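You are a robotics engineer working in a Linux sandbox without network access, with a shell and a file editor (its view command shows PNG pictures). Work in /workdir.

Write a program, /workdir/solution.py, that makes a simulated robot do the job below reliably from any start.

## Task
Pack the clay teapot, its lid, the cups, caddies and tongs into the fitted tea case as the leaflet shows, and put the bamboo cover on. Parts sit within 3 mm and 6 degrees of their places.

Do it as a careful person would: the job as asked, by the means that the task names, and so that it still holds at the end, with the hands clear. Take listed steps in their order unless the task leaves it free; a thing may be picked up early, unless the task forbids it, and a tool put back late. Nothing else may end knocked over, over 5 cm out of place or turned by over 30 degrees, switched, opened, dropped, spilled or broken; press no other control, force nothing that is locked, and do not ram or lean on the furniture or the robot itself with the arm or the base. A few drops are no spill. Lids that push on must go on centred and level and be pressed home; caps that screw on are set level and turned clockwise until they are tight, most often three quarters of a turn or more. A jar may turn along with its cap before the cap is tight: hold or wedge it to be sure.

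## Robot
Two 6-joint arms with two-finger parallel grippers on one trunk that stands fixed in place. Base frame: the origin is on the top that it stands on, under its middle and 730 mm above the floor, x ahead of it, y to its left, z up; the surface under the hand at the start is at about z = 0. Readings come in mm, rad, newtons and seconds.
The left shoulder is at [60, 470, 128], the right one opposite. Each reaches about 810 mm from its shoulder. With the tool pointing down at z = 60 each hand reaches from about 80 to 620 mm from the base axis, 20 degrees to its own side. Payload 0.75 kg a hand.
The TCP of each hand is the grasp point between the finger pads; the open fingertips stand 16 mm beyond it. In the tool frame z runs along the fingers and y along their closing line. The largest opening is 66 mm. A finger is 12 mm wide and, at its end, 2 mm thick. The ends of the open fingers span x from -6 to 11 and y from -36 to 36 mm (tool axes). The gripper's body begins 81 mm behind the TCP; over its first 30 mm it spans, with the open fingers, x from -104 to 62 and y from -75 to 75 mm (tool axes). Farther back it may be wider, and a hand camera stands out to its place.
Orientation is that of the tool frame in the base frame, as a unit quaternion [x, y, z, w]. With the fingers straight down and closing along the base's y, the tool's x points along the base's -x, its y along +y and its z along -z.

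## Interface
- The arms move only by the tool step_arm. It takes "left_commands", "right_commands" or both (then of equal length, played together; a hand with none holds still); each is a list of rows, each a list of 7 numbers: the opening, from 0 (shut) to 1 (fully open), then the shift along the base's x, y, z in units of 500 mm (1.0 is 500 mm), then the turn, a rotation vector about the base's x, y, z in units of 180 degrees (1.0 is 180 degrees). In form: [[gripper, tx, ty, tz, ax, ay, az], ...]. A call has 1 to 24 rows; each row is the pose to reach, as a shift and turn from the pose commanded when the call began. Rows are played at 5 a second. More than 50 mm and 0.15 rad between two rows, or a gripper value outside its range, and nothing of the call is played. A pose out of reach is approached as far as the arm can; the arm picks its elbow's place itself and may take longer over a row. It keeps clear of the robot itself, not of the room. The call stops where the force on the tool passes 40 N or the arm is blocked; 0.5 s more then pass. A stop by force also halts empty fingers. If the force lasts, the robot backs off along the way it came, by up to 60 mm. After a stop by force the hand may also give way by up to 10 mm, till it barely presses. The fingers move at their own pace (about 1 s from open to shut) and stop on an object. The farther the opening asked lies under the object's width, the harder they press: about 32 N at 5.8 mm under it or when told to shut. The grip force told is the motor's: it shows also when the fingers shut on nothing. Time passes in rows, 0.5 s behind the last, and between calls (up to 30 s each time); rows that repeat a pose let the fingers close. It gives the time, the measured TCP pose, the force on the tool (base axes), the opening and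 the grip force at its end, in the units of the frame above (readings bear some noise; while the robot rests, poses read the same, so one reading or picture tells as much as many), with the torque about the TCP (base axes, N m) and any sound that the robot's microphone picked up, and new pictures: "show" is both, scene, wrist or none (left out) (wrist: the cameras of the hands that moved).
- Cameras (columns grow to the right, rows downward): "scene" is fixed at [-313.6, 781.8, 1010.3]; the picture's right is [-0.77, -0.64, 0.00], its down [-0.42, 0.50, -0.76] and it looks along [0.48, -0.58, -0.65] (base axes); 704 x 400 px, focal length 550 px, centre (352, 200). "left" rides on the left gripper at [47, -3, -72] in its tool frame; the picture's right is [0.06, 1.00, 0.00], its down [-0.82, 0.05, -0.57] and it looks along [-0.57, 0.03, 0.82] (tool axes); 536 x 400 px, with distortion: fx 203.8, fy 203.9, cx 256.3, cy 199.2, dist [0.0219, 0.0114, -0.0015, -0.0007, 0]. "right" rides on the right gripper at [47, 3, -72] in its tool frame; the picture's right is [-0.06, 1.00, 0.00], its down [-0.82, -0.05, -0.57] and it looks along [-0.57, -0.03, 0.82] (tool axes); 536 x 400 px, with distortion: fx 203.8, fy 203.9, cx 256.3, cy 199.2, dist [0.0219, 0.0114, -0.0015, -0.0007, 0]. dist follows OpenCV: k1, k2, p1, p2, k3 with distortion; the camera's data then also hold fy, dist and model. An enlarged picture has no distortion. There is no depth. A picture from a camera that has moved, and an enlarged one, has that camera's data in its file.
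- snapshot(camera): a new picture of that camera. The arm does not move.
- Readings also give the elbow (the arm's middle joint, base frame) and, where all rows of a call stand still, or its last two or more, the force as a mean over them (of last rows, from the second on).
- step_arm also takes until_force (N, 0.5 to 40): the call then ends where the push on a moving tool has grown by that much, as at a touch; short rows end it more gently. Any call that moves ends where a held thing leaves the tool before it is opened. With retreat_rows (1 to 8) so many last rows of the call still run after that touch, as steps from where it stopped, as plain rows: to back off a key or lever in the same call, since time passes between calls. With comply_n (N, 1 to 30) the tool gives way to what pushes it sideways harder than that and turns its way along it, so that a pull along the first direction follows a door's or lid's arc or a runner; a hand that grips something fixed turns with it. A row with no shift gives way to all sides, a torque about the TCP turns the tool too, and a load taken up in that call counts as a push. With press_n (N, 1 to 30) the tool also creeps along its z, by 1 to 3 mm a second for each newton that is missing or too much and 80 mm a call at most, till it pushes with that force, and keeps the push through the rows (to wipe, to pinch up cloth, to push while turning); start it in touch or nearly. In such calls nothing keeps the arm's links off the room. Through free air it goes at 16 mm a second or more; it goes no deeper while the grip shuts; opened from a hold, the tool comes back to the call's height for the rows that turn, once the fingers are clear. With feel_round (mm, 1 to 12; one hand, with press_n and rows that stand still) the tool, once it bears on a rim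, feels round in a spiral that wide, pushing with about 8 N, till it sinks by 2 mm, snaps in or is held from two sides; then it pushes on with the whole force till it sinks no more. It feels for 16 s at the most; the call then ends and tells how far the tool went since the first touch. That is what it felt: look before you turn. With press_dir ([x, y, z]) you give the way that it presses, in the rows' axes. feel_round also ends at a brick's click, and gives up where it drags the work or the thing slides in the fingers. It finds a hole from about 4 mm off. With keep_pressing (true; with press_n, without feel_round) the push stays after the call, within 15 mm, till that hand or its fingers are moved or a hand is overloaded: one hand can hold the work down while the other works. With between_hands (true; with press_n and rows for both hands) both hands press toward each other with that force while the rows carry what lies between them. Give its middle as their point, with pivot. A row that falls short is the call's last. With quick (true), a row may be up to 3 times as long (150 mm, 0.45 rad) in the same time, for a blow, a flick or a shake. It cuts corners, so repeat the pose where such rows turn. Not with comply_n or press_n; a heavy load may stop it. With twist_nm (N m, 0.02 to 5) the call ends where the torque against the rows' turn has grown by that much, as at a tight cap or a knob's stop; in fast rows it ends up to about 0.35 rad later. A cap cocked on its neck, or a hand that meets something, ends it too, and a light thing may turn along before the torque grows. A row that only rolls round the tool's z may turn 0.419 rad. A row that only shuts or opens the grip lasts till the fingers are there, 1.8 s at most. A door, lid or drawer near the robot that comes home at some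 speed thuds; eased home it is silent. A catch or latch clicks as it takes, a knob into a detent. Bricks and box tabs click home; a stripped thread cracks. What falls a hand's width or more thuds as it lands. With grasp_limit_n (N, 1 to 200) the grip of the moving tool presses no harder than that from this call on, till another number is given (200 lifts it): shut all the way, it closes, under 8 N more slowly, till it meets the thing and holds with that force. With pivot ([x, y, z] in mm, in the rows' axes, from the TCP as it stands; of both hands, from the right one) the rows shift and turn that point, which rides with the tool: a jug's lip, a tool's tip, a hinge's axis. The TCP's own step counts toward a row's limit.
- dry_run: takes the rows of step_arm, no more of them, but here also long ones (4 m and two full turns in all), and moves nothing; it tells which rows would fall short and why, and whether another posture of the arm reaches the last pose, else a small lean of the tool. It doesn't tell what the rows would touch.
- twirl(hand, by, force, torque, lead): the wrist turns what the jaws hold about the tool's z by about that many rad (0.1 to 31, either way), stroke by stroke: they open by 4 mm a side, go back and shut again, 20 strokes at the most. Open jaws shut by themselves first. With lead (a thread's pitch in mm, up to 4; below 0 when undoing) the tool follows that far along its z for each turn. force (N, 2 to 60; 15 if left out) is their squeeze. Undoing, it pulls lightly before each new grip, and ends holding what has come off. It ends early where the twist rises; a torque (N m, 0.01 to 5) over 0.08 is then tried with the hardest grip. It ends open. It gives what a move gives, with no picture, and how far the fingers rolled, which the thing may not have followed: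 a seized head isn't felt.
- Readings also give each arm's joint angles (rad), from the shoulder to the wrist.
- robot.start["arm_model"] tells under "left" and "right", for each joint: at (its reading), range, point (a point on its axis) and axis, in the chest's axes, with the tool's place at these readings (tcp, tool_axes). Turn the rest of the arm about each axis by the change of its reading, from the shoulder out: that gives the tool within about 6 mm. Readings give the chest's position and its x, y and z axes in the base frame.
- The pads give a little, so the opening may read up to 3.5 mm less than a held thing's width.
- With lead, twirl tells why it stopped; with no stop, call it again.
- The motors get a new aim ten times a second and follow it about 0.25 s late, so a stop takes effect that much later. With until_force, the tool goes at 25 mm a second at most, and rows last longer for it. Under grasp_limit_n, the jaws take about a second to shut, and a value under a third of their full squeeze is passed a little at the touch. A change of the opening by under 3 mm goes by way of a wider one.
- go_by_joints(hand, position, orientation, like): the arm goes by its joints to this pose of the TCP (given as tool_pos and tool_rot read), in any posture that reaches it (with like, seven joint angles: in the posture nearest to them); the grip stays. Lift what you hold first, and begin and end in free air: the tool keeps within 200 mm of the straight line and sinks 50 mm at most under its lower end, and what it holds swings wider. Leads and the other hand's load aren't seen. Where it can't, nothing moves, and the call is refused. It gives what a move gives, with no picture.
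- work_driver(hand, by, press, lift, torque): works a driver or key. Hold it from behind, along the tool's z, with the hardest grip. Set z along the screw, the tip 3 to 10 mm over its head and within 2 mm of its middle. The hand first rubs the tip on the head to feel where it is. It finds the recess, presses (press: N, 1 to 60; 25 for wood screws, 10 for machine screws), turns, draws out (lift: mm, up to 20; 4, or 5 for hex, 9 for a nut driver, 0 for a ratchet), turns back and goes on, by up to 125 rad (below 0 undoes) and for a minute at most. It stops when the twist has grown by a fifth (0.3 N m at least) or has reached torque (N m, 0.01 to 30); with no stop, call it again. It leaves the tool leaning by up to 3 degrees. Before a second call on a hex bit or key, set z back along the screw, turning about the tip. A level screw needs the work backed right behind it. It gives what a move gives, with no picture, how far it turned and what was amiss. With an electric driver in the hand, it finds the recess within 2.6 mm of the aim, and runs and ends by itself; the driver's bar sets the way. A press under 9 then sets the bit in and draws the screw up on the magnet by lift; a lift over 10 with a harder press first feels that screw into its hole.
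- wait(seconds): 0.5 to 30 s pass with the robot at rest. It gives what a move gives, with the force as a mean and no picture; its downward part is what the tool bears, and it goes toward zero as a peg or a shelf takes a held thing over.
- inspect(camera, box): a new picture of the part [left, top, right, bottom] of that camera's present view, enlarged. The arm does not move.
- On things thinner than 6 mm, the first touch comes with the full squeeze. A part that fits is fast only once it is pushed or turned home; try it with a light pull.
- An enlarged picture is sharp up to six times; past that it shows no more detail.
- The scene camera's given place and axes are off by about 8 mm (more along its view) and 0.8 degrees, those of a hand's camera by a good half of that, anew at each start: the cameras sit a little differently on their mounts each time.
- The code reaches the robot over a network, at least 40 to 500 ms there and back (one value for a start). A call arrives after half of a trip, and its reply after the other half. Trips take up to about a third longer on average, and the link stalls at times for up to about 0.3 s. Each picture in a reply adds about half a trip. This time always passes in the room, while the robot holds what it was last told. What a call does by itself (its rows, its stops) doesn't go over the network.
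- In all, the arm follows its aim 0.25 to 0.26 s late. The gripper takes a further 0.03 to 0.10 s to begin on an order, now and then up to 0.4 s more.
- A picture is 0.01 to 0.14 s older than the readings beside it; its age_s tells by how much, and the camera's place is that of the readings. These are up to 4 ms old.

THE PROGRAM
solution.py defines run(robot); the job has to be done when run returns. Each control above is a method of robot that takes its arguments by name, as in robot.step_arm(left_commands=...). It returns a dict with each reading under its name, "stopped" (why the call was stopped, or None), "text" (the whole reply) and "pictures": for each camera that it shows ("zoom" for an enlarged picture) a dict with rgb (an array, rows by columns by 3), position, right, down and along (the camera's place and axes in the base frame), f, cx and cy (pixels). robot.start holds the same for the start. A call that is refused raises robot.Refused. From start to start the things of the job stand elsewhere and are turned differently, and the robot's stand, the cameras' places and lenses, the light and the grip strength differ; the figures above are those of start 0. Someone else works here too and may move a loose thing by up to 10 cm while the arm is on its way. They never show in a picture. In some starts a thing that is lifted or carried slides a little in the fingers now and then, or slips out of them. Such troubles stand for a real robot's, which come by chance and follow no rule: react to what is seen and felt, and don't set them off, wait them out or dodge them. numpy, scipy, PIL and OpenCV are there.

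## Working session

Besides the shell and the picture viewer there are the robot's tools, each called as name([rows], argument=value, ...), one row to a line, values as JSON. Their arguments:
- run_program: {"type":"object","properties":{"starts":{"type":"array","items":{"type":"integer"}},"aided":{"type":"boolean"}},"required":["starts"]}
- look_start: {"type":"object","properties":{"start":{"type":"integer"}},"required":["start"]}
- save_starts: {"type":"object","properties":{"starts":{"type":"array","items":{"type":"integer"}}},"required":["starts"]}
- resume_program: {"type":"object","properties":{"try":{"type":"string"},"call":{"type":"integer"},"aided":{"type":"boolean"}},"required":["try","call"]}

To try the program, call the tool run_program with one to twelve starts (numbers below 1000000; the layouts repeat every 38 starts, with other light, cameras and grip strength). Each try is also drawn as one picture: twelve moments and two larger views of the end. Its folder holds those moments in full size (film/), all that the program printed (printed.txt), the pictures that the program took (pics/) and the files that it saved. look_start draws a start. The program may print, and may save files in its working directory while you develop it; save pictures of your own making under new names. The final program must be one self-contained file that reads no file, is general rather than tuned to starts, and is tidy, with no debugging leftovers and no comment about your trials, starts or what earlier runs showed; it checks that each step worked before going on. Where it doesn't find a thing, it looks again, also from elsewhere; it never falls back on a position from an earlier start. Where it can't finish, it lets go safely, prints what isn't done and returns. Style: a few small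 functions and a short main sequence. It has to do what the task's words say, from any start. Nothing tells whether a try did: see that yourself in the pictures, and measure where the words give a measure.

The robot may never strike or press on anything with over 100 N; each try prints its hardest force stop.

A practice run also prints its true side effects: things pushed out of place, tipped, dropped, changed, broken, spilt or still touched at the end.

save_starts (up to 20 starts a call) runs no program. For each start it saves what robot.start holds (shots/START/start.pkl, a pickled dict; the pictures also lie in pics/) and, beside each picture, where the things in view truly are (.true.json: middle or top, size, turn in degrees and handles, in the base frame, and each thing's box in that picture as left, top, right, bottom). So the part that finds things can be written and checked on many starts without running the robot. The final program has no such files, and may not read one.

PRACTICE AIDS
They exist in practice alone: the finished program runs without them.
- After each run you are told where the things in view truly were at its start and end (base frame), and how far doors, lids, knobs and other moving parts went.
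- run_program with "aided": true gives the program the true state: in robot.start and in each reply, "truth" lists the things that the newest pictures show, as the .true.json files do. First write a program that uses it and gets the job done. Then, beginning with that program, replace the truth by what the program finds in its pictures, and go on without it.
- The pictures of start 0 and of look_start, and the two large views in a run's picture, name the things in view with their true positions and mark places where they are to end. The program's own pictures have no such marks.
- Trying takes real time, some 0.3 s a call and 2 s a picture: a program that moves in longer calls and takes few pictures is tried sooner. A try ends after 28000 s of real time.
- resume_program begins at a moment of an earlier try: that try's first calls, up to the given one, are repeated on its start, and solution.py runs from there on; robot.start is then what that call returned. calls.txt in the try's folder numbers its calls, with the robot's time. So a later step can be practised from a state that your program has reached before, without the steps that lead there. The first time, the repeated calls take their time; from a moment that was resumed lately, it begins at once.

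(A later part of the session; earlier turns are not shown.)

View /workdir/dev/a.png

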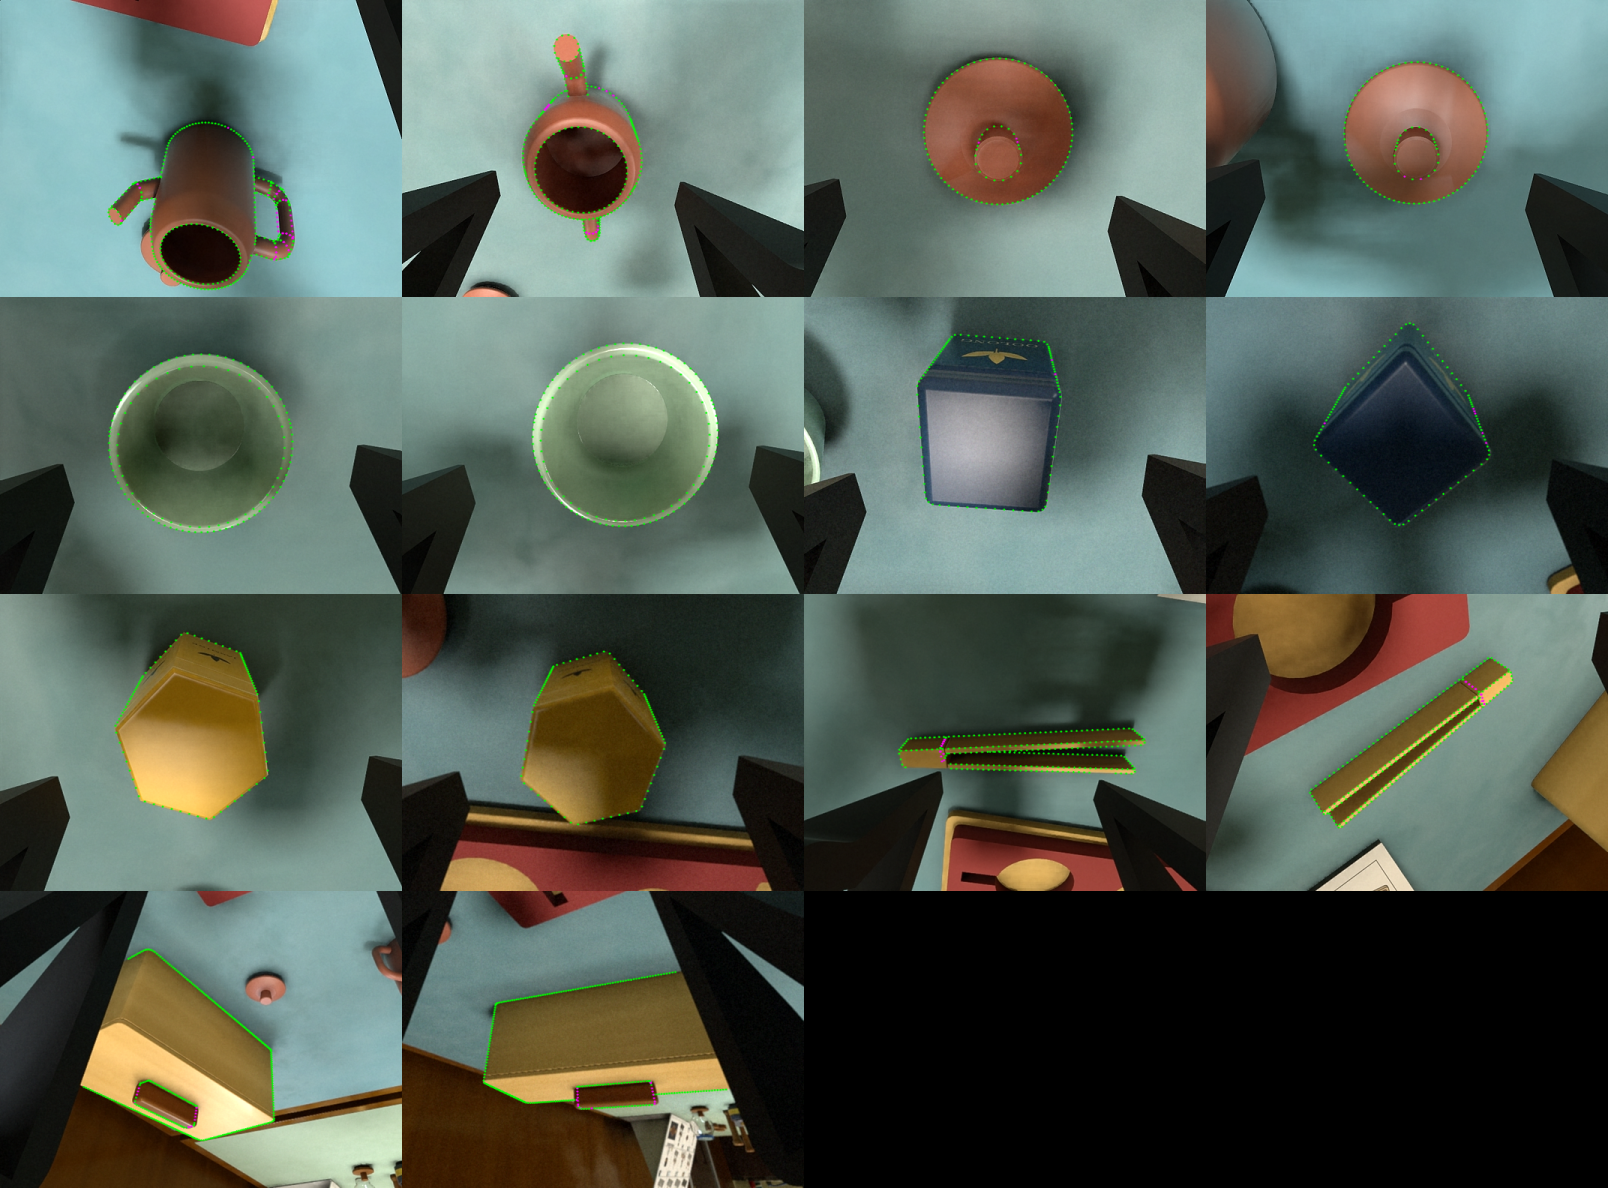

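```bash
cd /workdir && ls && ls dev runs && cat dev/exlib.py
```

```text
dev
pics
runs
shots
solution.py
start0
dev:
a.png
an1.py
an2.py
an3.py
an4.py
an5.py
an6.py
an7.py
an8.py
b.png
cal.pkl
caseobs.pkl
exlib.py
gen.py
grid.py
kin.py
lay.png
lay.py
m0.png
m1.png
m2.png
m3.png
mont.py
objobs.pkl
rect.py
shapes.pkl
show.py
vis.py

runs:
002_start1
004_start1
005_start1
006_start1
006_start2
006_start3
007_start17
007_start22
007_start29
007_start37
007_start6
007_start9
import numpy as np, pickle, time
from scipy.spatial.transform import Rotation as Ro
inv=np.linalg.inv
LOG=[]
def pose(R=np.eye(3),p=(0,0,0)):
    T=np.eye(4);T[:3,:3]=R;T[:3,3]=p;return T
def rotm(v): return Ro.from_rotvec(v).as_matrix()
def Rz(a): return pose(rotm([0,0,a]))
def Ry(a): return pose(rotm([0,a,0]))
def sh(*p): return pose(p=p)
UP=(59.55,300);FORE=300;TOOL=199.8
def base(side): return np.array([60,470 if side=='left' else -470,128.])
def fk(side,q): return sh(*base(side))@Rz(q[0])@Ry(q[1])@sh(UP[0],0,UP[1])@Ry(q[2])@sh(0,0,FORE)@Rz(q[3])@Ry(q[4])@Rz(q[5])@sh(0,0,TOOL)
def ik(side,T):
    w=T[:3,3]-TOOL*T[:3,2]-base(side);d=np.linalg.norm(w);u=np.hypot(*UP)
    bend=np.arccos(np.clip((d*d-u*u-FORE**2)/(2*u*FORE),-1,1));k=np.arctan2(*UP)
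    q=[np.arctan2(w[1],w[0]),np.arccos(w[2]/d)-np.arctan2(FORE*np.sin(bend),u+FORE*np.cos(bend))-k,bend+k]
    return np.r_[q,Ro.from_matrix((inv(Rz(q[0])@Ry(q[1]+q[2]))@T)[:3,:3]).as_euler('ZYZ')]
def tool(r,side): return pose(Ro.from_quat(r[side+'_tool_rot']).as_matrix(),r[side+'_tool_pos'])
def down(side,p,yaw,tilt=None,reach=560):
    "yaw relative to the arm's azimuth; leans outward as needed"
    p=np.array(p,float);d=p-base(side);az=np.arctan2(d[1],d[0])
    for t in np.radians(np.arange(tilt or 0,80,2)):
        T=sh(*p)@Rz(az)@Ry(np.pi-t)@Rz(-np.radians(yaw))
        if np.linalg.norm(p-TOOL*T[:3,2]-base(side))<reach:break
    return T
class Arm:
    last=None
    def __init__(s,robot,side):
        s.r=robot;s.side=side;Arm.last=Arm.last or robot.start;s.g=1.0
    def T(s): return tool(Arm.last,s.side)
    def sync(s,T=None):
        T=s.T() if T is None else T
        Arm.last=s.r.go_by_joints(hand=s.side,position=T[:3,3].tolist(),orientation=Ro.from_matrix(T[:3,:3]).as_quat().tolist(),like=Arm.last[s.side+'_joint angles']);s.cmd=T
        LOG.append(dict(kind='move',side=s.side,tag='sync',cmd=s.cmd,g=s.g,r=Arm.last,dt=0))
    def play(s,Ts,g=None,tag='',**kw):
        if g is not None:s.g=g
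        for i in range(0,len(Ts),24):
            rows=[[s.g,*((T[:3,3]-s.cmd[:3,3])/500),*(Ro.from_matrix(T[:3,:3]@s.cmd[:3,:3].T).as_rotvec()/np.pi)] for T in Ts[i:i+24]]
            t=time.time();Arm.last=s.r.step_arm(**{s.side+'_commands':rows},**kw);s.cmd=Ts[i:i+24][-1]
            LOG.append(dict(kind='move',side=s.side,tag=tag,cmd=s.cmd,path=Ts[i:i+24],g=s.g,r=Arm.last,dt=time.time()-t))
            if Arm.last['stopped']: print('STOP',Arm.last['stopped'])
    def go(s,T,step=40,**kw):
        a,b=ik(s.side,s.cmd),ik(s.side,T)
        for n in range(1,200):
            Ts=[fk(s.side,q) for q in np.linspace(a,b,n+1)]
            if all(np.linalg.norm(A[:3,3]-B[:3,3])<step and Ro.from_matrix(A[:3,:3].T@B[:3,:3]).magnitude()<.14 for A,B in zip(Ts,Ts[1:])):break
        s.play(Ts[1:],**kw)
    def snap(s,tag='',box=None,cam=None):
        t=time.time();cam=cam or s.side
        r=s.r.snapshot(camera=cam) if box is None else s.r.inspect(camera=cam,box=[int(b) for b in box])
        p=list(r['pictures'].values())[0]
        LOG.append(dict(kind='pic',side=s.side,cam=cam,tag=tag,box=box,pic=p,truth=r.get('truth'),r={k:v for k,v in Arm.last.items() if k!='pictures'},dt=time.time()-t))
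        return p
    def show(s,t=''):
        l=Arm.last;k=s.side
        print(t,l['time'],l[k+'_tool_pos'],(s.T()-s.cmd)[:3,3].round(1),((ik(k,s.cmd)-ik(k,s.T()))*1e3).round(),l[k+'_ft_force'],l[k+'_grip_width'])
def save(robot):
    pickle.dump(dict(start=robot.start,log=LOG),open('log.pkl','wb'))
def truth(robot,name): return [t for t in robot.start['truth'] if name in t['name']]
```

```bash
cd /workdir && cat dev/vis.py && cat dev/gen.py
```

```text
import numpy as np, cv2
from scipy.spatial import ConvexHull
from kin import *
inv=np.linalg.inv
def apply(T,P): return P@T[:3,:3].T+T[:3,3]
def unit(v): return v/np.maximum(np.linalg.norm(v,axis=-1,keepdims=True),1e-9)
def twist(x): return pose(rotm(x[3:]),x[:3])
def untwist(T): return np.r_[T[:3,3],Ro.from_matrix(T[:3,:3]).as_rotvec()]
def flat(x,y,z=0,yaw=0): return pose(rotm([0,0,np.radians(yaw)]),[x,y,z])
def ring(r,z,x=0,y=0,n=48,a0=0,a1=None):
    a=np.radians(np.linspace(a0,a0+360,n,endpoint=False) if a1 is None else np.linspace(a0,a1,n))
    return np.c_[x+r*np.cos(a),y+r*np.sin(a),np.full(n,z)]
def rounded(a,b,r,z,x=0,y=0):
    return np.vstack([ring(r,z,x+i*(a-r),y+j*(b-r),4,90*k,90*k+90) for k,(i,j) in enumerate(((1,1),(-1,1),(-1,-1),(1,-1)))])
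class View:
    def __init__(s,p):
        s.rgb=p['rgb'];s.f=np.array([p['f'],p.get('fy',p['f'])]);s.c=np.array([p['cx'],p['cy']])-0.5;s.dist=np.array(p.get('dist',np.zeros(5)))
        s.T=pose(Ro.from_matrix(np.c_[p['right'],p['down'],p['along']]).as_matrix(),p['position'])
        s.im=cv2.GaussianBlur(s.rgb.astype('f'),(0,0),0.7)
    def project(s,P):
        z=np.maximum(P[...,2],1);x=P[...,0]/z;y=P[...,1]/z;r=x*x+y*y;k1,k2,p1,p2,k3=s.dist
        g=1+r*(k1+r*(k2+r*k3))
        return np.stack([x*g+2*p1*x*y+p2*(r+2*x*x),y*g+p1*(r+2*y*y)+2*p2*x*y],-1)*s.f+s.c
    def inside(s,uv,m=3): return (uv>m).all(-1)&(uv<np.array(s.rgb.shape[1::-1])-1-m).all(-1)
def sample(im,uv):
    uv=uv.astype('f');return cv2.remap(im,uv[...,0],uv[...,1],cv2.INTER_LINEAR,borderMode=cv2.BORDER_REPLICATE)
def loop_samples(L,step=3,counts=None):
    A=L;B=np.roll(L,-1,0)
    n=counts if counts is not None else np.maximum(1,np.round(np.linalg.norm(B-A,axis=1)/step)).astype(int)
    i=np.repeat(np.arange(len(A)),n);t=np.concatenate([(np.arange(k)+.5)/k for k in n])[:,None]
    return A[i]+t*(B-A)[i],unit(B-A)[i],n
G0=dict(a=125.5,b=55.5,cr=6,px=-59.5,py=17.1,pr=30,sx=-115.6,sw=5.6,cx=25,cy=17.1,r=20.6,qx=94,qy=27,qa=20,hx=94,hy=-27,hr=23.1,t0=-91.6,t1=40.2,ty=-36.6,w0=6,w1=11)
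def case_loops(g):
    z=24;a=np.degrees(np.arcsin(g['sw']/g['pr']))
    holes=[np.vstack([ring(g['pr'],z,g['px'],g['py'],48,-180+a,180-a),[[g['sx'],g['py']+g['sw'],z],[g['sx'],g['py']-g['sw'],z]]]),
      ring(g['r'],z,g['cx'],g['cy']),rounded(g['qa'],g['qa'],2,z,g['qx'],g['qy']),ring(g['hr'],z,g['hx'],g['hy'],6),
      np.array([[g['t0'],g['ty']-g['w0'],z],[g['t1'],g['ty']-g['w1'],z],[g['t1'],g['ty']+g['w1'],z],[g['t0'],g['ty']+g['w0'],z]])]
    return [rounded(g['a'],g['b'],g['cr'],z)]+[h[::-1] for h in holes]
CN=[loop_samples(l)[2] for l in case_loops(G0)]
def case_samples(g):
    S=[loop_samples(l,counts=n) for l,n in zip(case_loops(g),CN)]
    return np.vstack([s[0] for s in S]),np.vstack([s[1] for s in S])
def redness(im):
    L=np.log(im+4);a=L[...,0]-L[...,1];b=L[...,2]-L[...,1]
    return (np.clip((a-0.4)/0.25,0,1)*np.clip((b+0.45)/0.2,0,1)).astype('f')
def match(v,T,P,D,R,coarse):
    Pc=apply(T,P);uv=v.project(Pc);t=unit(v.project(Pc+0.1*D@T[:3,:3].T)-uv);n=np.c_[-t[:,1],t[:,0]]
    ok=v.inside(uv)&(Pc[:,2]>20)
    st=1 if coarse else 0.5
    s=np.arange(-R-2,R+2.01,st)
    g=uv[:,None]+s[None,:,None]*n[:,None]
    pr=sum(sample(v.im,g+k*t[:,None]) for k in(-1,0,1))/3
    red=redness(pr);k=int(2/st)
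    if coarse:
        sc=(red[:,:-4]+red[:,1:-3]-red[:,3:-1]-red[:,4:])/2*(pr[:,4:].max(-1)>40);thr=.3
    else:
        d=pr[:,k+1:-k+1]-pr[:,k-1:-k-1]
        sc=np.linalg.norm(d,axis=-1)*red[:,:-2*k];thr=5
        top=sample(v.im,(uv-n*(R+3))[None])[0]
        sc*=pr[:,:-2*k,0]>0.85*top[:,None,0]
        ok&=redness(top)>.8
    s=s[k:-k];w=sc*np.exp(-.5*(s/R)**2);i=w.argmax(1);r=np.arange(len(i));j=np.clip(i,1,len(s)-2)
    a,b,c=sc[r,j-1],sc[r,j],sc[r,j+1]
    off=s[j]+st*np.clip((c-a)/np.maximum(2*(2*b-a-c),1e-6),-1,1)
    ok&=(b>thr)&(i==j)
    return ok,uv+off[:,None]*n,n
def solve(v,T,P,q,n,sig):
    for it in range(4):
        Pc=apply(T,P);uv=v.project(Pc);e=((q-uv)*n).sum(1)
        g=np.stack([((v.project(Pc+0.01*T[:3,k])-uv)*n).sum(1)/0.01 for k in range(3)],1)
        J=np.c_[g,np.cross(P,g)];w=1/(1+(e/sig)**2)
        x=np.linalg.solve((J.T*w)@J+np.diag([.1]*3+[1e3]*3),(J.T*w)@e);T=T@twist(x)
    return T,e
def fit_case(v,T,g=G0,stages=((30,1),(20,1),(12,1),(8,1),(5,1),(3,0),(2,0),(1.5,0))):
    P,D=case_samples(g)
    for R,c in stages:
        ok,q,n=match(v,T,P,D,R,c);T,e=solve(v,T,P[ok],q[ok],n[ok],R/4)
    return T,ok,q,n,e
def draw(v,T,P,ok=None,k=2):
    im=cv2.resize(v.rgb[:,:,::-1],None,fx=k,fy=k,interpolation=cv2.INTER_CUBIC);im=cv2.convertScaleAbs(im,alpha=1.4)
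    for i,p in enumerate(v.project(apply(T,P))):
        if np.abs(p).max()<2000: cv2.circle(im,tuple(((p+.5)*k*16-8).astype(int)),12,(0,255,0) if ok is None or ok[i] else (255,0,255),-1,cv2.LINE_AA,4)
    return im
def grid(ims,cols):
    h=max(i.shape[0] for i in ims);w=max(i.shape[1] for i in ims)
    o=[np.pad(i,((0,h-i.shape[0]),(0,w-i.shape[1]),(0,0))) for i in ims]
    while len(o)%cols:o.append(np.zeros_like(o[0]))
    return np.vstack([np.hstack(o[i:i+cols]) for i in range(0,len(o),cols)])
def best_case(v,T0,g=G0):
    res=[]
    for w in([0,0,0],[.07,0,0],[-.07,0,0],[0,.07,0],[0,-.07,0],[.07,.07,0],[-.07,.07,0],[.07,-.07,0],[-.07,-.07,0]):
        try: res.append(fit_case(v,pose(rotm(w))@T0,g))
        except Exception: pass
    return max(res,key=lambda r:(np.abs(r[4])<.5).sum())
from vis import *
import exlib as X
UPV=np.array([0,0,1.])
def lathe(*prof,n=40): return np.vstack([ring(r,z,n=n) for r,z in prof])
def block(a,b,r,z0,z1,e=0.,eb=0.):
    return np.vstack([rounded(a-eb,b-eb,max(r-eb,.1),z0),rounded(a,b,r,z0+eb),rounded(a,b,r,z1-e),rounded(a-e,b-e,max(r-e,.1),z1)])
def tube(r,*path):
    p=np.array([[x,0,z] for x,z in path],float);d=unit(np.diff(p,axis=0));t=unit(np.r_[d[:1],d[:-1]+d[1:],d[-1:]])
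    c=ring(r,0,n=12);R=[q+c[:,:1]*np.cross([0,1,0],k)+c[:,1:2]*[0,1,0] for q,k in zip(p,t)]
    return [np.r_[a,b] for a,b in zip(R,R[1:])]
class Shape:
    def __init__(s,solids,marks=(),step=3):
        s.planes=[];E=[];o=0
        for pts in solids:
            h=ConvexHull(pts);s.planes.append(np.unique(h.equations.round(4),axis=0));N=h.equations[:,:3]
            E+=[(*(np.delete(h.simplices[i],k)+o),N[i],N[j]) for (i,k),j in np.ndenumerate(h.neighbors) if i<j and N[i]@N[j]<.9999];o+=len(pts)
        for L in marks:
            E+=[(o+i,o+(i+1)%len(L),UPV,unit(np.cross(L[(i+1)%len(L)]-L[i],UPV))) for i in range(len(L))];o+=len(L)
        V=np.vstack([*solids,*marks]);S=[]
        for a,b,n1,n2 in E:
            l=np.linalg.norm(V[a]-V[b]);k=round(l/step+.25)
            S+=[(a,b,(i+.5)/k,n1,n2) for i in range(k)]
        s.a,s.b,s.t,s.n1,s.n2=map(np.array,zip(*S));s.P=s.pts(V);s.D=unit(V[s.b]-V[s.a])
    def pts(s,V): return V[s.a]+s.t[:,None]*(V[s.b]-V[s.a])
    def hides(s,P,eye,m):
        out=np.zeros(len(P),bool)
        for pl in s.planes:
            a=P@pl[:,:3].T+pl[:,3]-m;b=pl[:,:3]@eye+pl[:,3]-m;t=a/(a-b+1e-9)
            out|=np.where(b<a,t,0).max(1).clip(0)<np.where(b>a,t,1).min(1).clip(None,1)
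        return out
    def visible(s,T,others=()):
        eye=inv(T)[:3,3];f1=((eye-s.P)*s.n1).sum(1)>0;f2=((eye-s.P)*s.n2).sum(1)>0
        i=np.flatnonzero((f1!=f2)|(f1&((s.n1*s.n2).sum(1)<.4)))
        i=i[~s.hides(s.P[i],eye,-.15)]
        for sh,U in others:
            A=inv(U);i=i[~sh.hides(apply(A@T,s.P[i]),A[:3,3],1.5)]
        return i
def undist(p):
    if 'dist' not in p:return p
    K=np.array([[p['f'],0,p['cx']-.25],[0,p['fy'],p['cy']-.25],[0,0,1]]);K2=np.array([[p['f'],0,p['cx']-.5],[0,p['f'],p['cy']-.5],[0,0,1]])
    m=cv2.initUndistortRectifyMap(K,p['dist'],None,K2,p['rgb'].shape[1::-1],cv2.CV_32FC1)
    q={k:v for k,v in p.items() if k not in('dist','fy')};q['rgb']=cv2.remap(p['rgb'],*m,cv2.INTER_CUBIC,borderMode=cv2.BORDER_REPLICATE);return q
def feat(v):
    L=np.log(v.im+12);return np.dstack([L.mean(-1),2*(L[...,0]-L[...,1]),2*(L[...,2]-L[...,1])]).astype('f')
def gmatch(v,sh,T,i,R):
    if not hasattr(v,'ft'):v.ft=np.dstack([v.im.mean(-1),2*(v.im[...,0]-v.im[...,1]),2*(v.im[...,2]-v.im[...,1])]).astype('f')
    Pc=apply(T,sh.P[i]);uv=v.project(Pc);t=unit(v.project(Pc+0.1*sh.D[i]@T[:3,:3].T)-uv);n=np.c_[-t[:,1],t[:,0]]
    s=np.arange(-R-1,R+1.01,.5);g=uv[:,None]+s[None,:,None]*n[:,None]
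    pr=sum(sample(v.ft,g+k*t[:,None]) for k in(-2,0,2))/3
    sc=np.linalg.norm(pr[:,4:]-pr[:,:-4],axis=-1);s=s[2:-2]
    pk=(sc[:,1:-1]>=sc[:,2:])&(sc[:,1:-1]>sc[:,:-2])
    j=(pk*np.sqrt(sc[:,1:-1])*np.exp(-.5*(s[1:-1]/R)**2)).argmax(1)+1;r=np.arange(len(j))
    a,b,c=sc[r,j-1],sc[r,j],sc[r,j+1];off=s[j]+.5*np.clip((c-a)/np.maximum(2*(2*b-a-c),1e-6),-1,1)
    return v.inside(uv)&(Pc[:,2]>20)&(b>4)&pk[r,j-1],uv+off[:,None]*n,n
def gfit(v,sh,T0,sig,reach,others=(),T=None):
    T=T0 if T is None else T;W=1/np.r_[sig[:3],np.radians(sig[3:])]**2
    for R in reach:
        i=sh.visible(T,others)
        if len(i)<10:return None
        ok,q,n=gmatch(v,sh,T,i,R);P=sh.P[i][ok];q=q[ok];n=n[ok]
        if ok.sum()<10:return None
        for it in range(4):
            Pc=apply(T,P);uv=v.project(Pc);e=((q-uv)*n).sum(1)
            g=np.stack([((v.project(Pc+0.01*T[:3,k])-uv)*n).sum(1)/0.01 for k in range(3)],1)
            J=np.c_[g,np.cross(P,g)];sg=max(R/4,.5);w=1/(sg**2+e**2)/8
            x=np.linalg.solve((J.T*w)@J+np.diag(W),(J.T*w)@e-W*untwist(inv(T0)@T));T=T@twist(x)
    return T,i,ok,q,n,e
def fingers(g,w):
    f=np.array([[g['x1'],0,g['z']],[g['x0'],0,g['z']+g['dz']],[g['x1'],g['t'],g['z']],[g['x0'],g['t'],g['z']+g['dz']],
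       [g['X1'],g['d'],-15],[g['X0'],g['d'],-15],[g['X1'],g['T'],-15],[g['X0'],g['T'],-15]])+[0,w/2+g['o'],0]
    return [f,f*[1,-1,1]],[]
def tongs(g):
    arm=np.array([[x,y+k,z] for x,y in((g['j'],g['w0']+(g['w1']-g['w0'])*(g['j']+65)/130),(65,g['w1'])) for k in(0,-g['t']) for z in(0,18)])
    blk=np.array([[x,y*k,z] for x,y in((-65,g['w0']),(g['j'],arm[0,1])) for k in(1,-1) for z in(0,18)])
    return [arm,arm*[1,-1,1],blk],[]
MOD={
'clay teapot':(lambda g:([lathe((g['r0'],0),(g['r'],g['z0']),(g['r'],g['z1']),(g['r2'],g['z2']),(g['r3'],g['h']))]+tube(g['hr'],(-28,g['ha']),(g['hx']+8,g['ha']),(g['hx']+2.3,g['ha']+2.3),(g['hx'],g['ha']+8),(g['hx'],g['hb']-8),(g['hx']+2.3,g['hb']-2.3),(g['hx']+8,g['hb']),(-27,g['hb']))+tube(g['sr'],(27,g['s0']),(g['s1x'],g['s1z']),(g['s2x'],g['s2z'])),[ring(g['ri'],g['zi'])[::-1]]),
   dict(r0=27.5,r=29,z0=2,z1=46,r2=24.5,z2=59,r3=23.3,h=60,hr=4.2,ha=9.5,hb=46,hx=-48,sr=4.4,s0=29,s1x=41,s1z=36,s2x=48.5,s2z=54,ri=20.5,zi=59.9),['h','zi','r0','z0','z2']),
'clay lid':(lambda g:([lathe((g['r']-.6,g['z0']),(g['r'],g['z0']+.6),(g['r'],g['z1']),(g['r']-1,g['z1']+1),(10,g['z2'])),lathe((g['k0'],g['z2']),(g['k1'],g['h']-.7),(g['k1']-.7,g['h']),n=16)],[]),dict(r=24.5,z0=5,z1=7,z2=12,k0=6,k1=7.5,h=26),['h']),
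'celadon cup':(lambda g:([lathe((g['r0'],0),(g['r'],g['h']-1.5),(g['r']-.1,g['h']-.7),(g['r']-.8,g['h']))],[ring(g['ri'],g['h']-.1)[::-1]]),dict(r0=15.5,r=27.5,h=38,ri=25),['h']),
'square caddy':(lambda g:([block(g['a'],g['a'],g['r'],0,g['h'],g['e'],g['eb'])],[]),dict(a=19,r=2.5,h=62,e=1,eb=1),['h']),
'six-sided caddy':(lambda g:([lathe((g['r0'],0),(g['r'],g['h']-g['e']),(g['r']-g['e'],g['h']),n=6)],[]),dict(r0=21.9,r=22,h=62,e=.4),['h','e']),
'bamboo tongs':(tongs,dict(j=-43,w0=5,w1=10,t=3),[]),
'bamboo cover':(lambda g:([block(g['a'],g['b'],g['r'],0,g['h'],g['e']),block(g['ha'],g['hb'],2,g['h'],g['H'],1.2)],[]),dict(a=132,b=62,r=7,h=93,e=.5,ha=40,hb=7,H=111),['a','e']),
}
FG=dict(x1=6,x0=-6,z=16,dz=0,t=2,X1=9,X0=-9,d=0,T=20,o=0)
def tune(build,g,fixed,obs,sig,iters=4,reach=(3,2)):
    keys=[k for k in g if k not in fixed];g0=dict(g);g=dict(g)
    for it in range(iters):
        H=np.eye(len(keys))*3;b=np.array([g0[k]-g[k] for k in keys])*3.;E=[];cache={}
        for o in obs:
            a=o.get('arg',())
            if a not in cache:
                sh=Shape(*build(g,*a));cache[a]=sh,[sh.pts(np.vstack(sum(build({**g,k:g[k]+.01},*a),[]))) for k in keys]
            sh,dP=cache[a];v=o['v'];sg=np.array(o.get('sig',sig),float);r=gfit(v,sh,o['T0'],sg,reach,o.get('others',()),o['T'])
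            if r is None:continue
            T,i,ok,q,n,e=r;o['T']=T;o['r']=r;o['sh']=sh;k=i[ok]
            f=lambda T,P:(v.project(apply(T,P[k]))*n).sum(1)
            f0=f(T,sh.P);w=1/(.25+e**2)/8;E.append(e)
            Jp=np.stack([(f(T@twist(x*1e-4),sh.P)-f0)/1e-4 for x in np.eye(6)],1);J=np.stack([(f(T,p)-f0)/.01 for p in dP],1)
            A=(Jp.T*w)@Jp+np.diag(1/np.r_[sg[:3],np.radians(sg[3:])]**2);B=(Jp.T*w)@J
            H+=(J.T*w)@J-B.T@np.linalg.solve(A,B);b+=(J.T*w)@e
        for k,x in zip(keys,np.linalg.solve(H,b)):g[k]+=x
    print(len(obs),'med',np.median(abs(np.concatenate(E))).round(2),{k:round(float(x),2) for k,x in g.items()})
    return g
```

```bash
cd /workdir && cat solution.py | tail -120; cat dev/lay.py; cat dev/grid.py
```

```text
import numpy as np, pickle, time
from scipy.spatial.transform import Rotation as Ro
inv=np.linalg.inv
LOG=[]
def pose(R=np.eye(3),p=(0,0,0)):
    T=np.eye(4);T[:3,:3]=R;T[:3,3]=p;return T
def rotm(v): return Ro.from_rotvec(v).as_matrix()
def Rz(a): return pose(rotm([0,0,a]))
def Ry(a): return pose(rotm([0,a,0]))
def sh(*p): return pose(p=p)
UP=(59.55,300);FORE=300;TOOL=199.8
def base(side): return np.array([60,470 if side=='left' else -470,128.])
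def fk(side,q): return sh(*base(side))@Rz(q[0])@Ry(q[1])@sh(UP[0],0,UP[1])@Ry(q[2])@sh(0,0,FORE)@Rz(q[3])@Ry(q[4])@Rz(q[5])@sh(0,0,TOOL)
def ik(side,T):
    w=T[:3,3]-TOOL*T[:3,2]-base(side);d=np.linalg.norm(w);u=np.hypot(*UP)
    bend=np.arccos(np.clip((d*d-u*u-FORE**2)/(2*u*FORE),-1,1));k=np.arctan2(*UP)
    q=[np.arctan2(w[1],w[0]),np.arccos(w[2]/d)-np.arctan2(FORE*np.sin(bend),u+FORE*np.cos(bend))-k,bend+k]
    return np.r_[q,Ro.from_matrix((inv(Rz(q[0])@Ry(q[1]+q[2]))@T)[:3,:3]).as_euler('ZYZ')]
def tool(r,side): return pose(Ro.from_quat(r[side+'_tool_rot']).as_matrix(),r[side+'_tool_pos'])
def down(side,p,yaw,tilt=None,reach=560):
    "yaw relative to the arm's azimuth; leans outward as needed"
    p=np.array(p,float);d=p-base(side);az=np.arctan2(d[1],d[0])
    for t in np.radians(np.arange(tilt or 0,80,2)):
        T=sh(*p)@Rz(az)@Ry(np.pi-t)@Rz(-np.radians(yaw))
        if np.linalg.norm(p-TOOL*T[:3,2]-base(side))<reach:break
    return T
class Arm:
    last=None
    def __init__(s,robot,side):
        s.r=robot;s.side=side;Arm.last=Arm.last or robot.start;s.g=1.0
    def T(s): return tool(Arm.last,s.side)
    def sync(s,T=None):
        T=s.T() if T is None else T
        Arm.last=s.r.go_by_joints(hand=s.side,position=T[:3,3].tolist(),orientation=Ro.from_matrix(T[:3,:3]).as_quat().tolist(),like=Arm.last[s.side+'_joint angles']);s.cmd=T
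        LOG.append(dict(kind='move',side=s.side,tag='sync',cmd=s.cmd,g=s.g,r=Arm.last,dt=0))
    def play(s,Ts,g=None,tag='',**kw):
        if g is not None:s.g=g
        for i in range(0,len(Ts),24):
            rows=[[s.g,*((T[:3,3]-s.cmd[:3,3])/500),*(Ro.from_matrix(T[:3,:3]@s.cmd[:3,:3].T).as_rotvec()/np.pi)] for T in Ts[i:i+24]]
            t=time.time();Arm.last=s.r.step_arm(**{s.side+'_commands':rows},**kw);s.cmd=Ts[i:i+24][-1]
            LOG.append(dict(kind='move',side=s.side,tag=tag,cmd=s.cmd,path=Ts[i:i+24],g=s.g,r=Arm.last,dt=time.time()-t))
            if Arm.last['stopped']: print('STOP',Arm.last['stopped'])
    def go(s,T,step=40,**kw):
        a,b=ik(s.side,s.cmd),ik(s.side,T)
        for n in range(1,200):
            Ts=[fk(s.side,q) for q in np.linspace(a,b,n+1)]
            if all(np.linalg.norm(A[:3,3]-B[:3,3])<step and Ro.from_matrix(A[:3,:3].T@B[:3,:3]).magnitude()<.14 for A,B in zip(Ts,Ts[1:])):break
        s.play(Ts[1:],**kw)
    def snap(s,tag='',box=None,cam=None):
        t=time.time();cam=cam or s.side
        r=s.r.snapshot(camera=cam) if box is None else s.r.inspect(camera=cam,box=[int(b) for b in box])
        p=list(r['pictures'].values())[0]
        LOG.append(dict(kind='pic',side=s.side,cam=cam,tag=tag,box=box,pic=p,truth=r.get('truth'),r={k:v for k,v in Arm.last.items() if k!='pictures'},dt=time.time()-t))
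        return p
    def show(s,t=''):
        l=Arm.last;k=s.side
        print(t,l['time'],l[k+'_tool_pos'],(s.T()-s.cmd)[:3,3].round(1),((ik(k,s.cmd)-ik(k,s.T()))*1e3).round(),l[k+'_ft_force'],l[k+'_grip_width'])
def save(robot):
    pickle.dump(dict(start=robot.start,log=LOG),open('log.pkl','wb'))
def truth(robot,name): return [t for t in robot.start['truth'] if name in t['name']]
def proj(p,P):
    d=np.array(P)-p['position'];z=d@p['along']
    return np.array([d@p['right']/z*p['f']+p['cx'],d@p['down']/z*p['f']+p['cy']]),z
def zoom(A,p,t,margin,cam=None,tag=''):
    uv,z=proj(p,t['centre']);H,W=p['rgb'].shape[:2]
    h=max(34,p['f']/z*np.linalg.norm(t['size'])/2+margin)
    if z<30 or h>170 or not(20<uv[0]<W-20 and 20<uv[1]<H-20):return
    w=h*W/H;u=np.clip(uv[0],w,W-w);v=np.clip(uv[1],h,H-h)
    A.snap(tag+t['name'],[u-w,v-h,u+w,v+h],cam);LOG[-1]['thing']=t
def run(robot):
    L,R=Arm(robot,'left'),Arm(robot,'right')
    rng=np.random.default_rng(int(robot.start['left_tool_pos'][0]*10))
    TH=[t for t in robot.start['truth'] if t['name']!='leaflet'];c=truth(robot,'case')[0]['centre']
    park={A:down(A.side,[230,base(A.side)[1],270],0) for A in(L,R)}
    for A in(L,R): A.sync();A.go(park[A])
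    p=L.snap('scene',cam='scene')
    for t in TH: zoom(L,p,t,8,'scene')
    for A in(L,R):
        for g in(0,0.33,0.66,1):
            A.play([A.cmd],g=g);A.snap('finger');A.snap('fingerz',[130,100,400,300])
        for i,yaw in enumerate(np.linspace(-160,160,9)):
            A.go(down(A.side,[c[0]+rng.uniform(-50,10),c[1]+rng.uniform(-70,70),rng.uniform(125,190)],yaw,rng.choice([0,0,15,30])))
            p=A.snap('case')
            if i%2==0:
                for t in TH:
                    uv,z=proj(p,t['centre'])
                    if 'case' not in t['name'] and np.linalg.norm(np.array(t['centre'])-p['position'])<(450 if 'cover' in t['name'] else 330) and(uv[1]<160 or abs(uv[0]-262)<60): zoom(A,p,t,18,tag='side ')
        A.go(down(A.side,[c[0]-40,c[1],220],0))
        for t in TH:
            P=np.array(t['centre'])*[1,1,2];r=np.linalg.norm((P-base(A.side))[:2])
            if r>540 or r<200 or 'case' in t['name'] or np.hypot(*P[:2])<190:continue
            yaw=rng.uniform(-160,160)
            if P[0]>380 and 'cover' not in t['name']: yaw=-140 if A is L else 140
            A.go(down(A.side,[P[0],P[1],210],yaw));A.snap('high '+t['name']);LOG[-1]['thing']=t
            for h in(75,40):
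                A.go(down(A.side,[P[0],P[1],max(P[2]+h,70)],yaw));p=A.snap('over '+t['name']);LOG[-1]['thing']=t
            zoom(A,p,t,18,tag='overz ')
            A.go(down(A.side,[P[0],P[1],210],yaw))
        A.go(park[A])
    save(robot)
import pickle, json, numpy as np, cv2, collections
def things(s):
    out={}
    for c in ('scene','left','right'):
        for t in json.load(open(f'shots/{s}/pics/000_{c}.true.json'))['things']:
            out[(t['name'],tuple(t['centre']))]=t
    return list(out.values())
if __name__=='__main__':
  by=collections.defaultdict(list)
  ims=[]
  col={'fitted tea case':(60,60,200),'bamboo tongs':(100,200,230),'clay teapot':(60,80,160),'clay lid':(100,100,255),'celadon cup':(150,220,150),'square caddy':(255,120,60),'six-sided caddy':(0,220,255),'bamboo cover':(60,150,200),'leaflet':(255,255,255)}
  for s in range(38):
    T=things(s)
    im=np.zeros((230,310,3),np.uint8)
    P=lambda x,y:(int(155-y/4),int(215-x/4))
    for t in T:
        by[t['name']].append((s,t))
        c=t['centre'];a=np.radians(t['yaw']);sx,sy=t['size'][:2]
        if 'cup' in t['name'] or 'lid' in t['name']:
            cv2.circle(im,P(*c[:2]),int(sx/8),col[t['name']],1);continue
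        pts=[P(c[0]+u*sx/2*np.cos(a)-v*sy/2*np.sin(a),c[1]+u*sx/2*np.sin(a)+v*sy/2*np.cos(a)) for u,v in((1,1),(1,-1),(-1,-1),(-1,1))]
        cv2.polylines(im,[np.array(pts)],True,col.get(t['name'],(128,128,128)))
        cv2.line(im,P(*c[:2]),P(c[0]+sx/2*np.cos(a),c[1]+sx/2*np.sin(a)),col.get(t['name'],(128,128,128)))
    for p in((60,470),(60,-470),(0,0)): cv2.circle(im,P(*p),10,(128,128,128),-1)
    cv2.putText(im,str(s),(5,20),0,0.6,(0,255,255),1); cv2.rectangle(im,(0,0),(309,229),(70,70,70))
    ims.append(im)
  ims+=[np.zeros_like(ims[0])]*2
  cv2.imwrite('dev/lay.png',np.vstack([np.hstack(ims[i*5:i*5+5]) for i in range(8)]))
  for n,l in by.items():
    c=np.array([t['centre'] for s,t in l]);print(n,len(l),c.min(0),c.max(0),set(tuple(t['size']) for s,t in l) if n!='leaflet' else '', set(k for s,t in l for k in t))
    if 'cup' not in n and 'lid' not in n and 'caddy' not in n: print('  yaw',[int(t['yaw']) for s,t in l])
    for nm,sh in(('L',(60,470)),('R',(60,-470))):
        d=np.hypot(c[:,0]-sh[0],c[:,1]-sh[1]);print('  dist',nm,d.min().round(),d.max().round())
import sys,cv2,numpy as np
out,cols,scale=sys.argv[1],int(sys.argv[2]),float(sys.argv[3])
ims=[cv2.imread(f) for f in sys.argv[4:]]
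h=max(i.shape[0] for i in ims);w=max(i.shape[1] for i in ims)
o=[]
for f,i in zip(sys.argv[4:],ims):
    z=np.zeros((h,w,3),np.uint8);z[:i.shape[0],:i.shape[1]]=i
    z=cv2.resize(z,None,fx=scale,fy=scale,interpolation=cv2.INTER_AREA if scale<1 else cv2.INTER_CUBIC)
    cv2.putText(z,f.split('/')[-1][:-4],(3,14),0,0.45,(0,255,255),1);o.append(z)
while len(o)%cols:o.append(np.zeros_like(o[0]))
cv2.imwrite(out,np.vstack([np.hstack(o[i:i+cols]) for i in range(0,len(o),cols)]))
```

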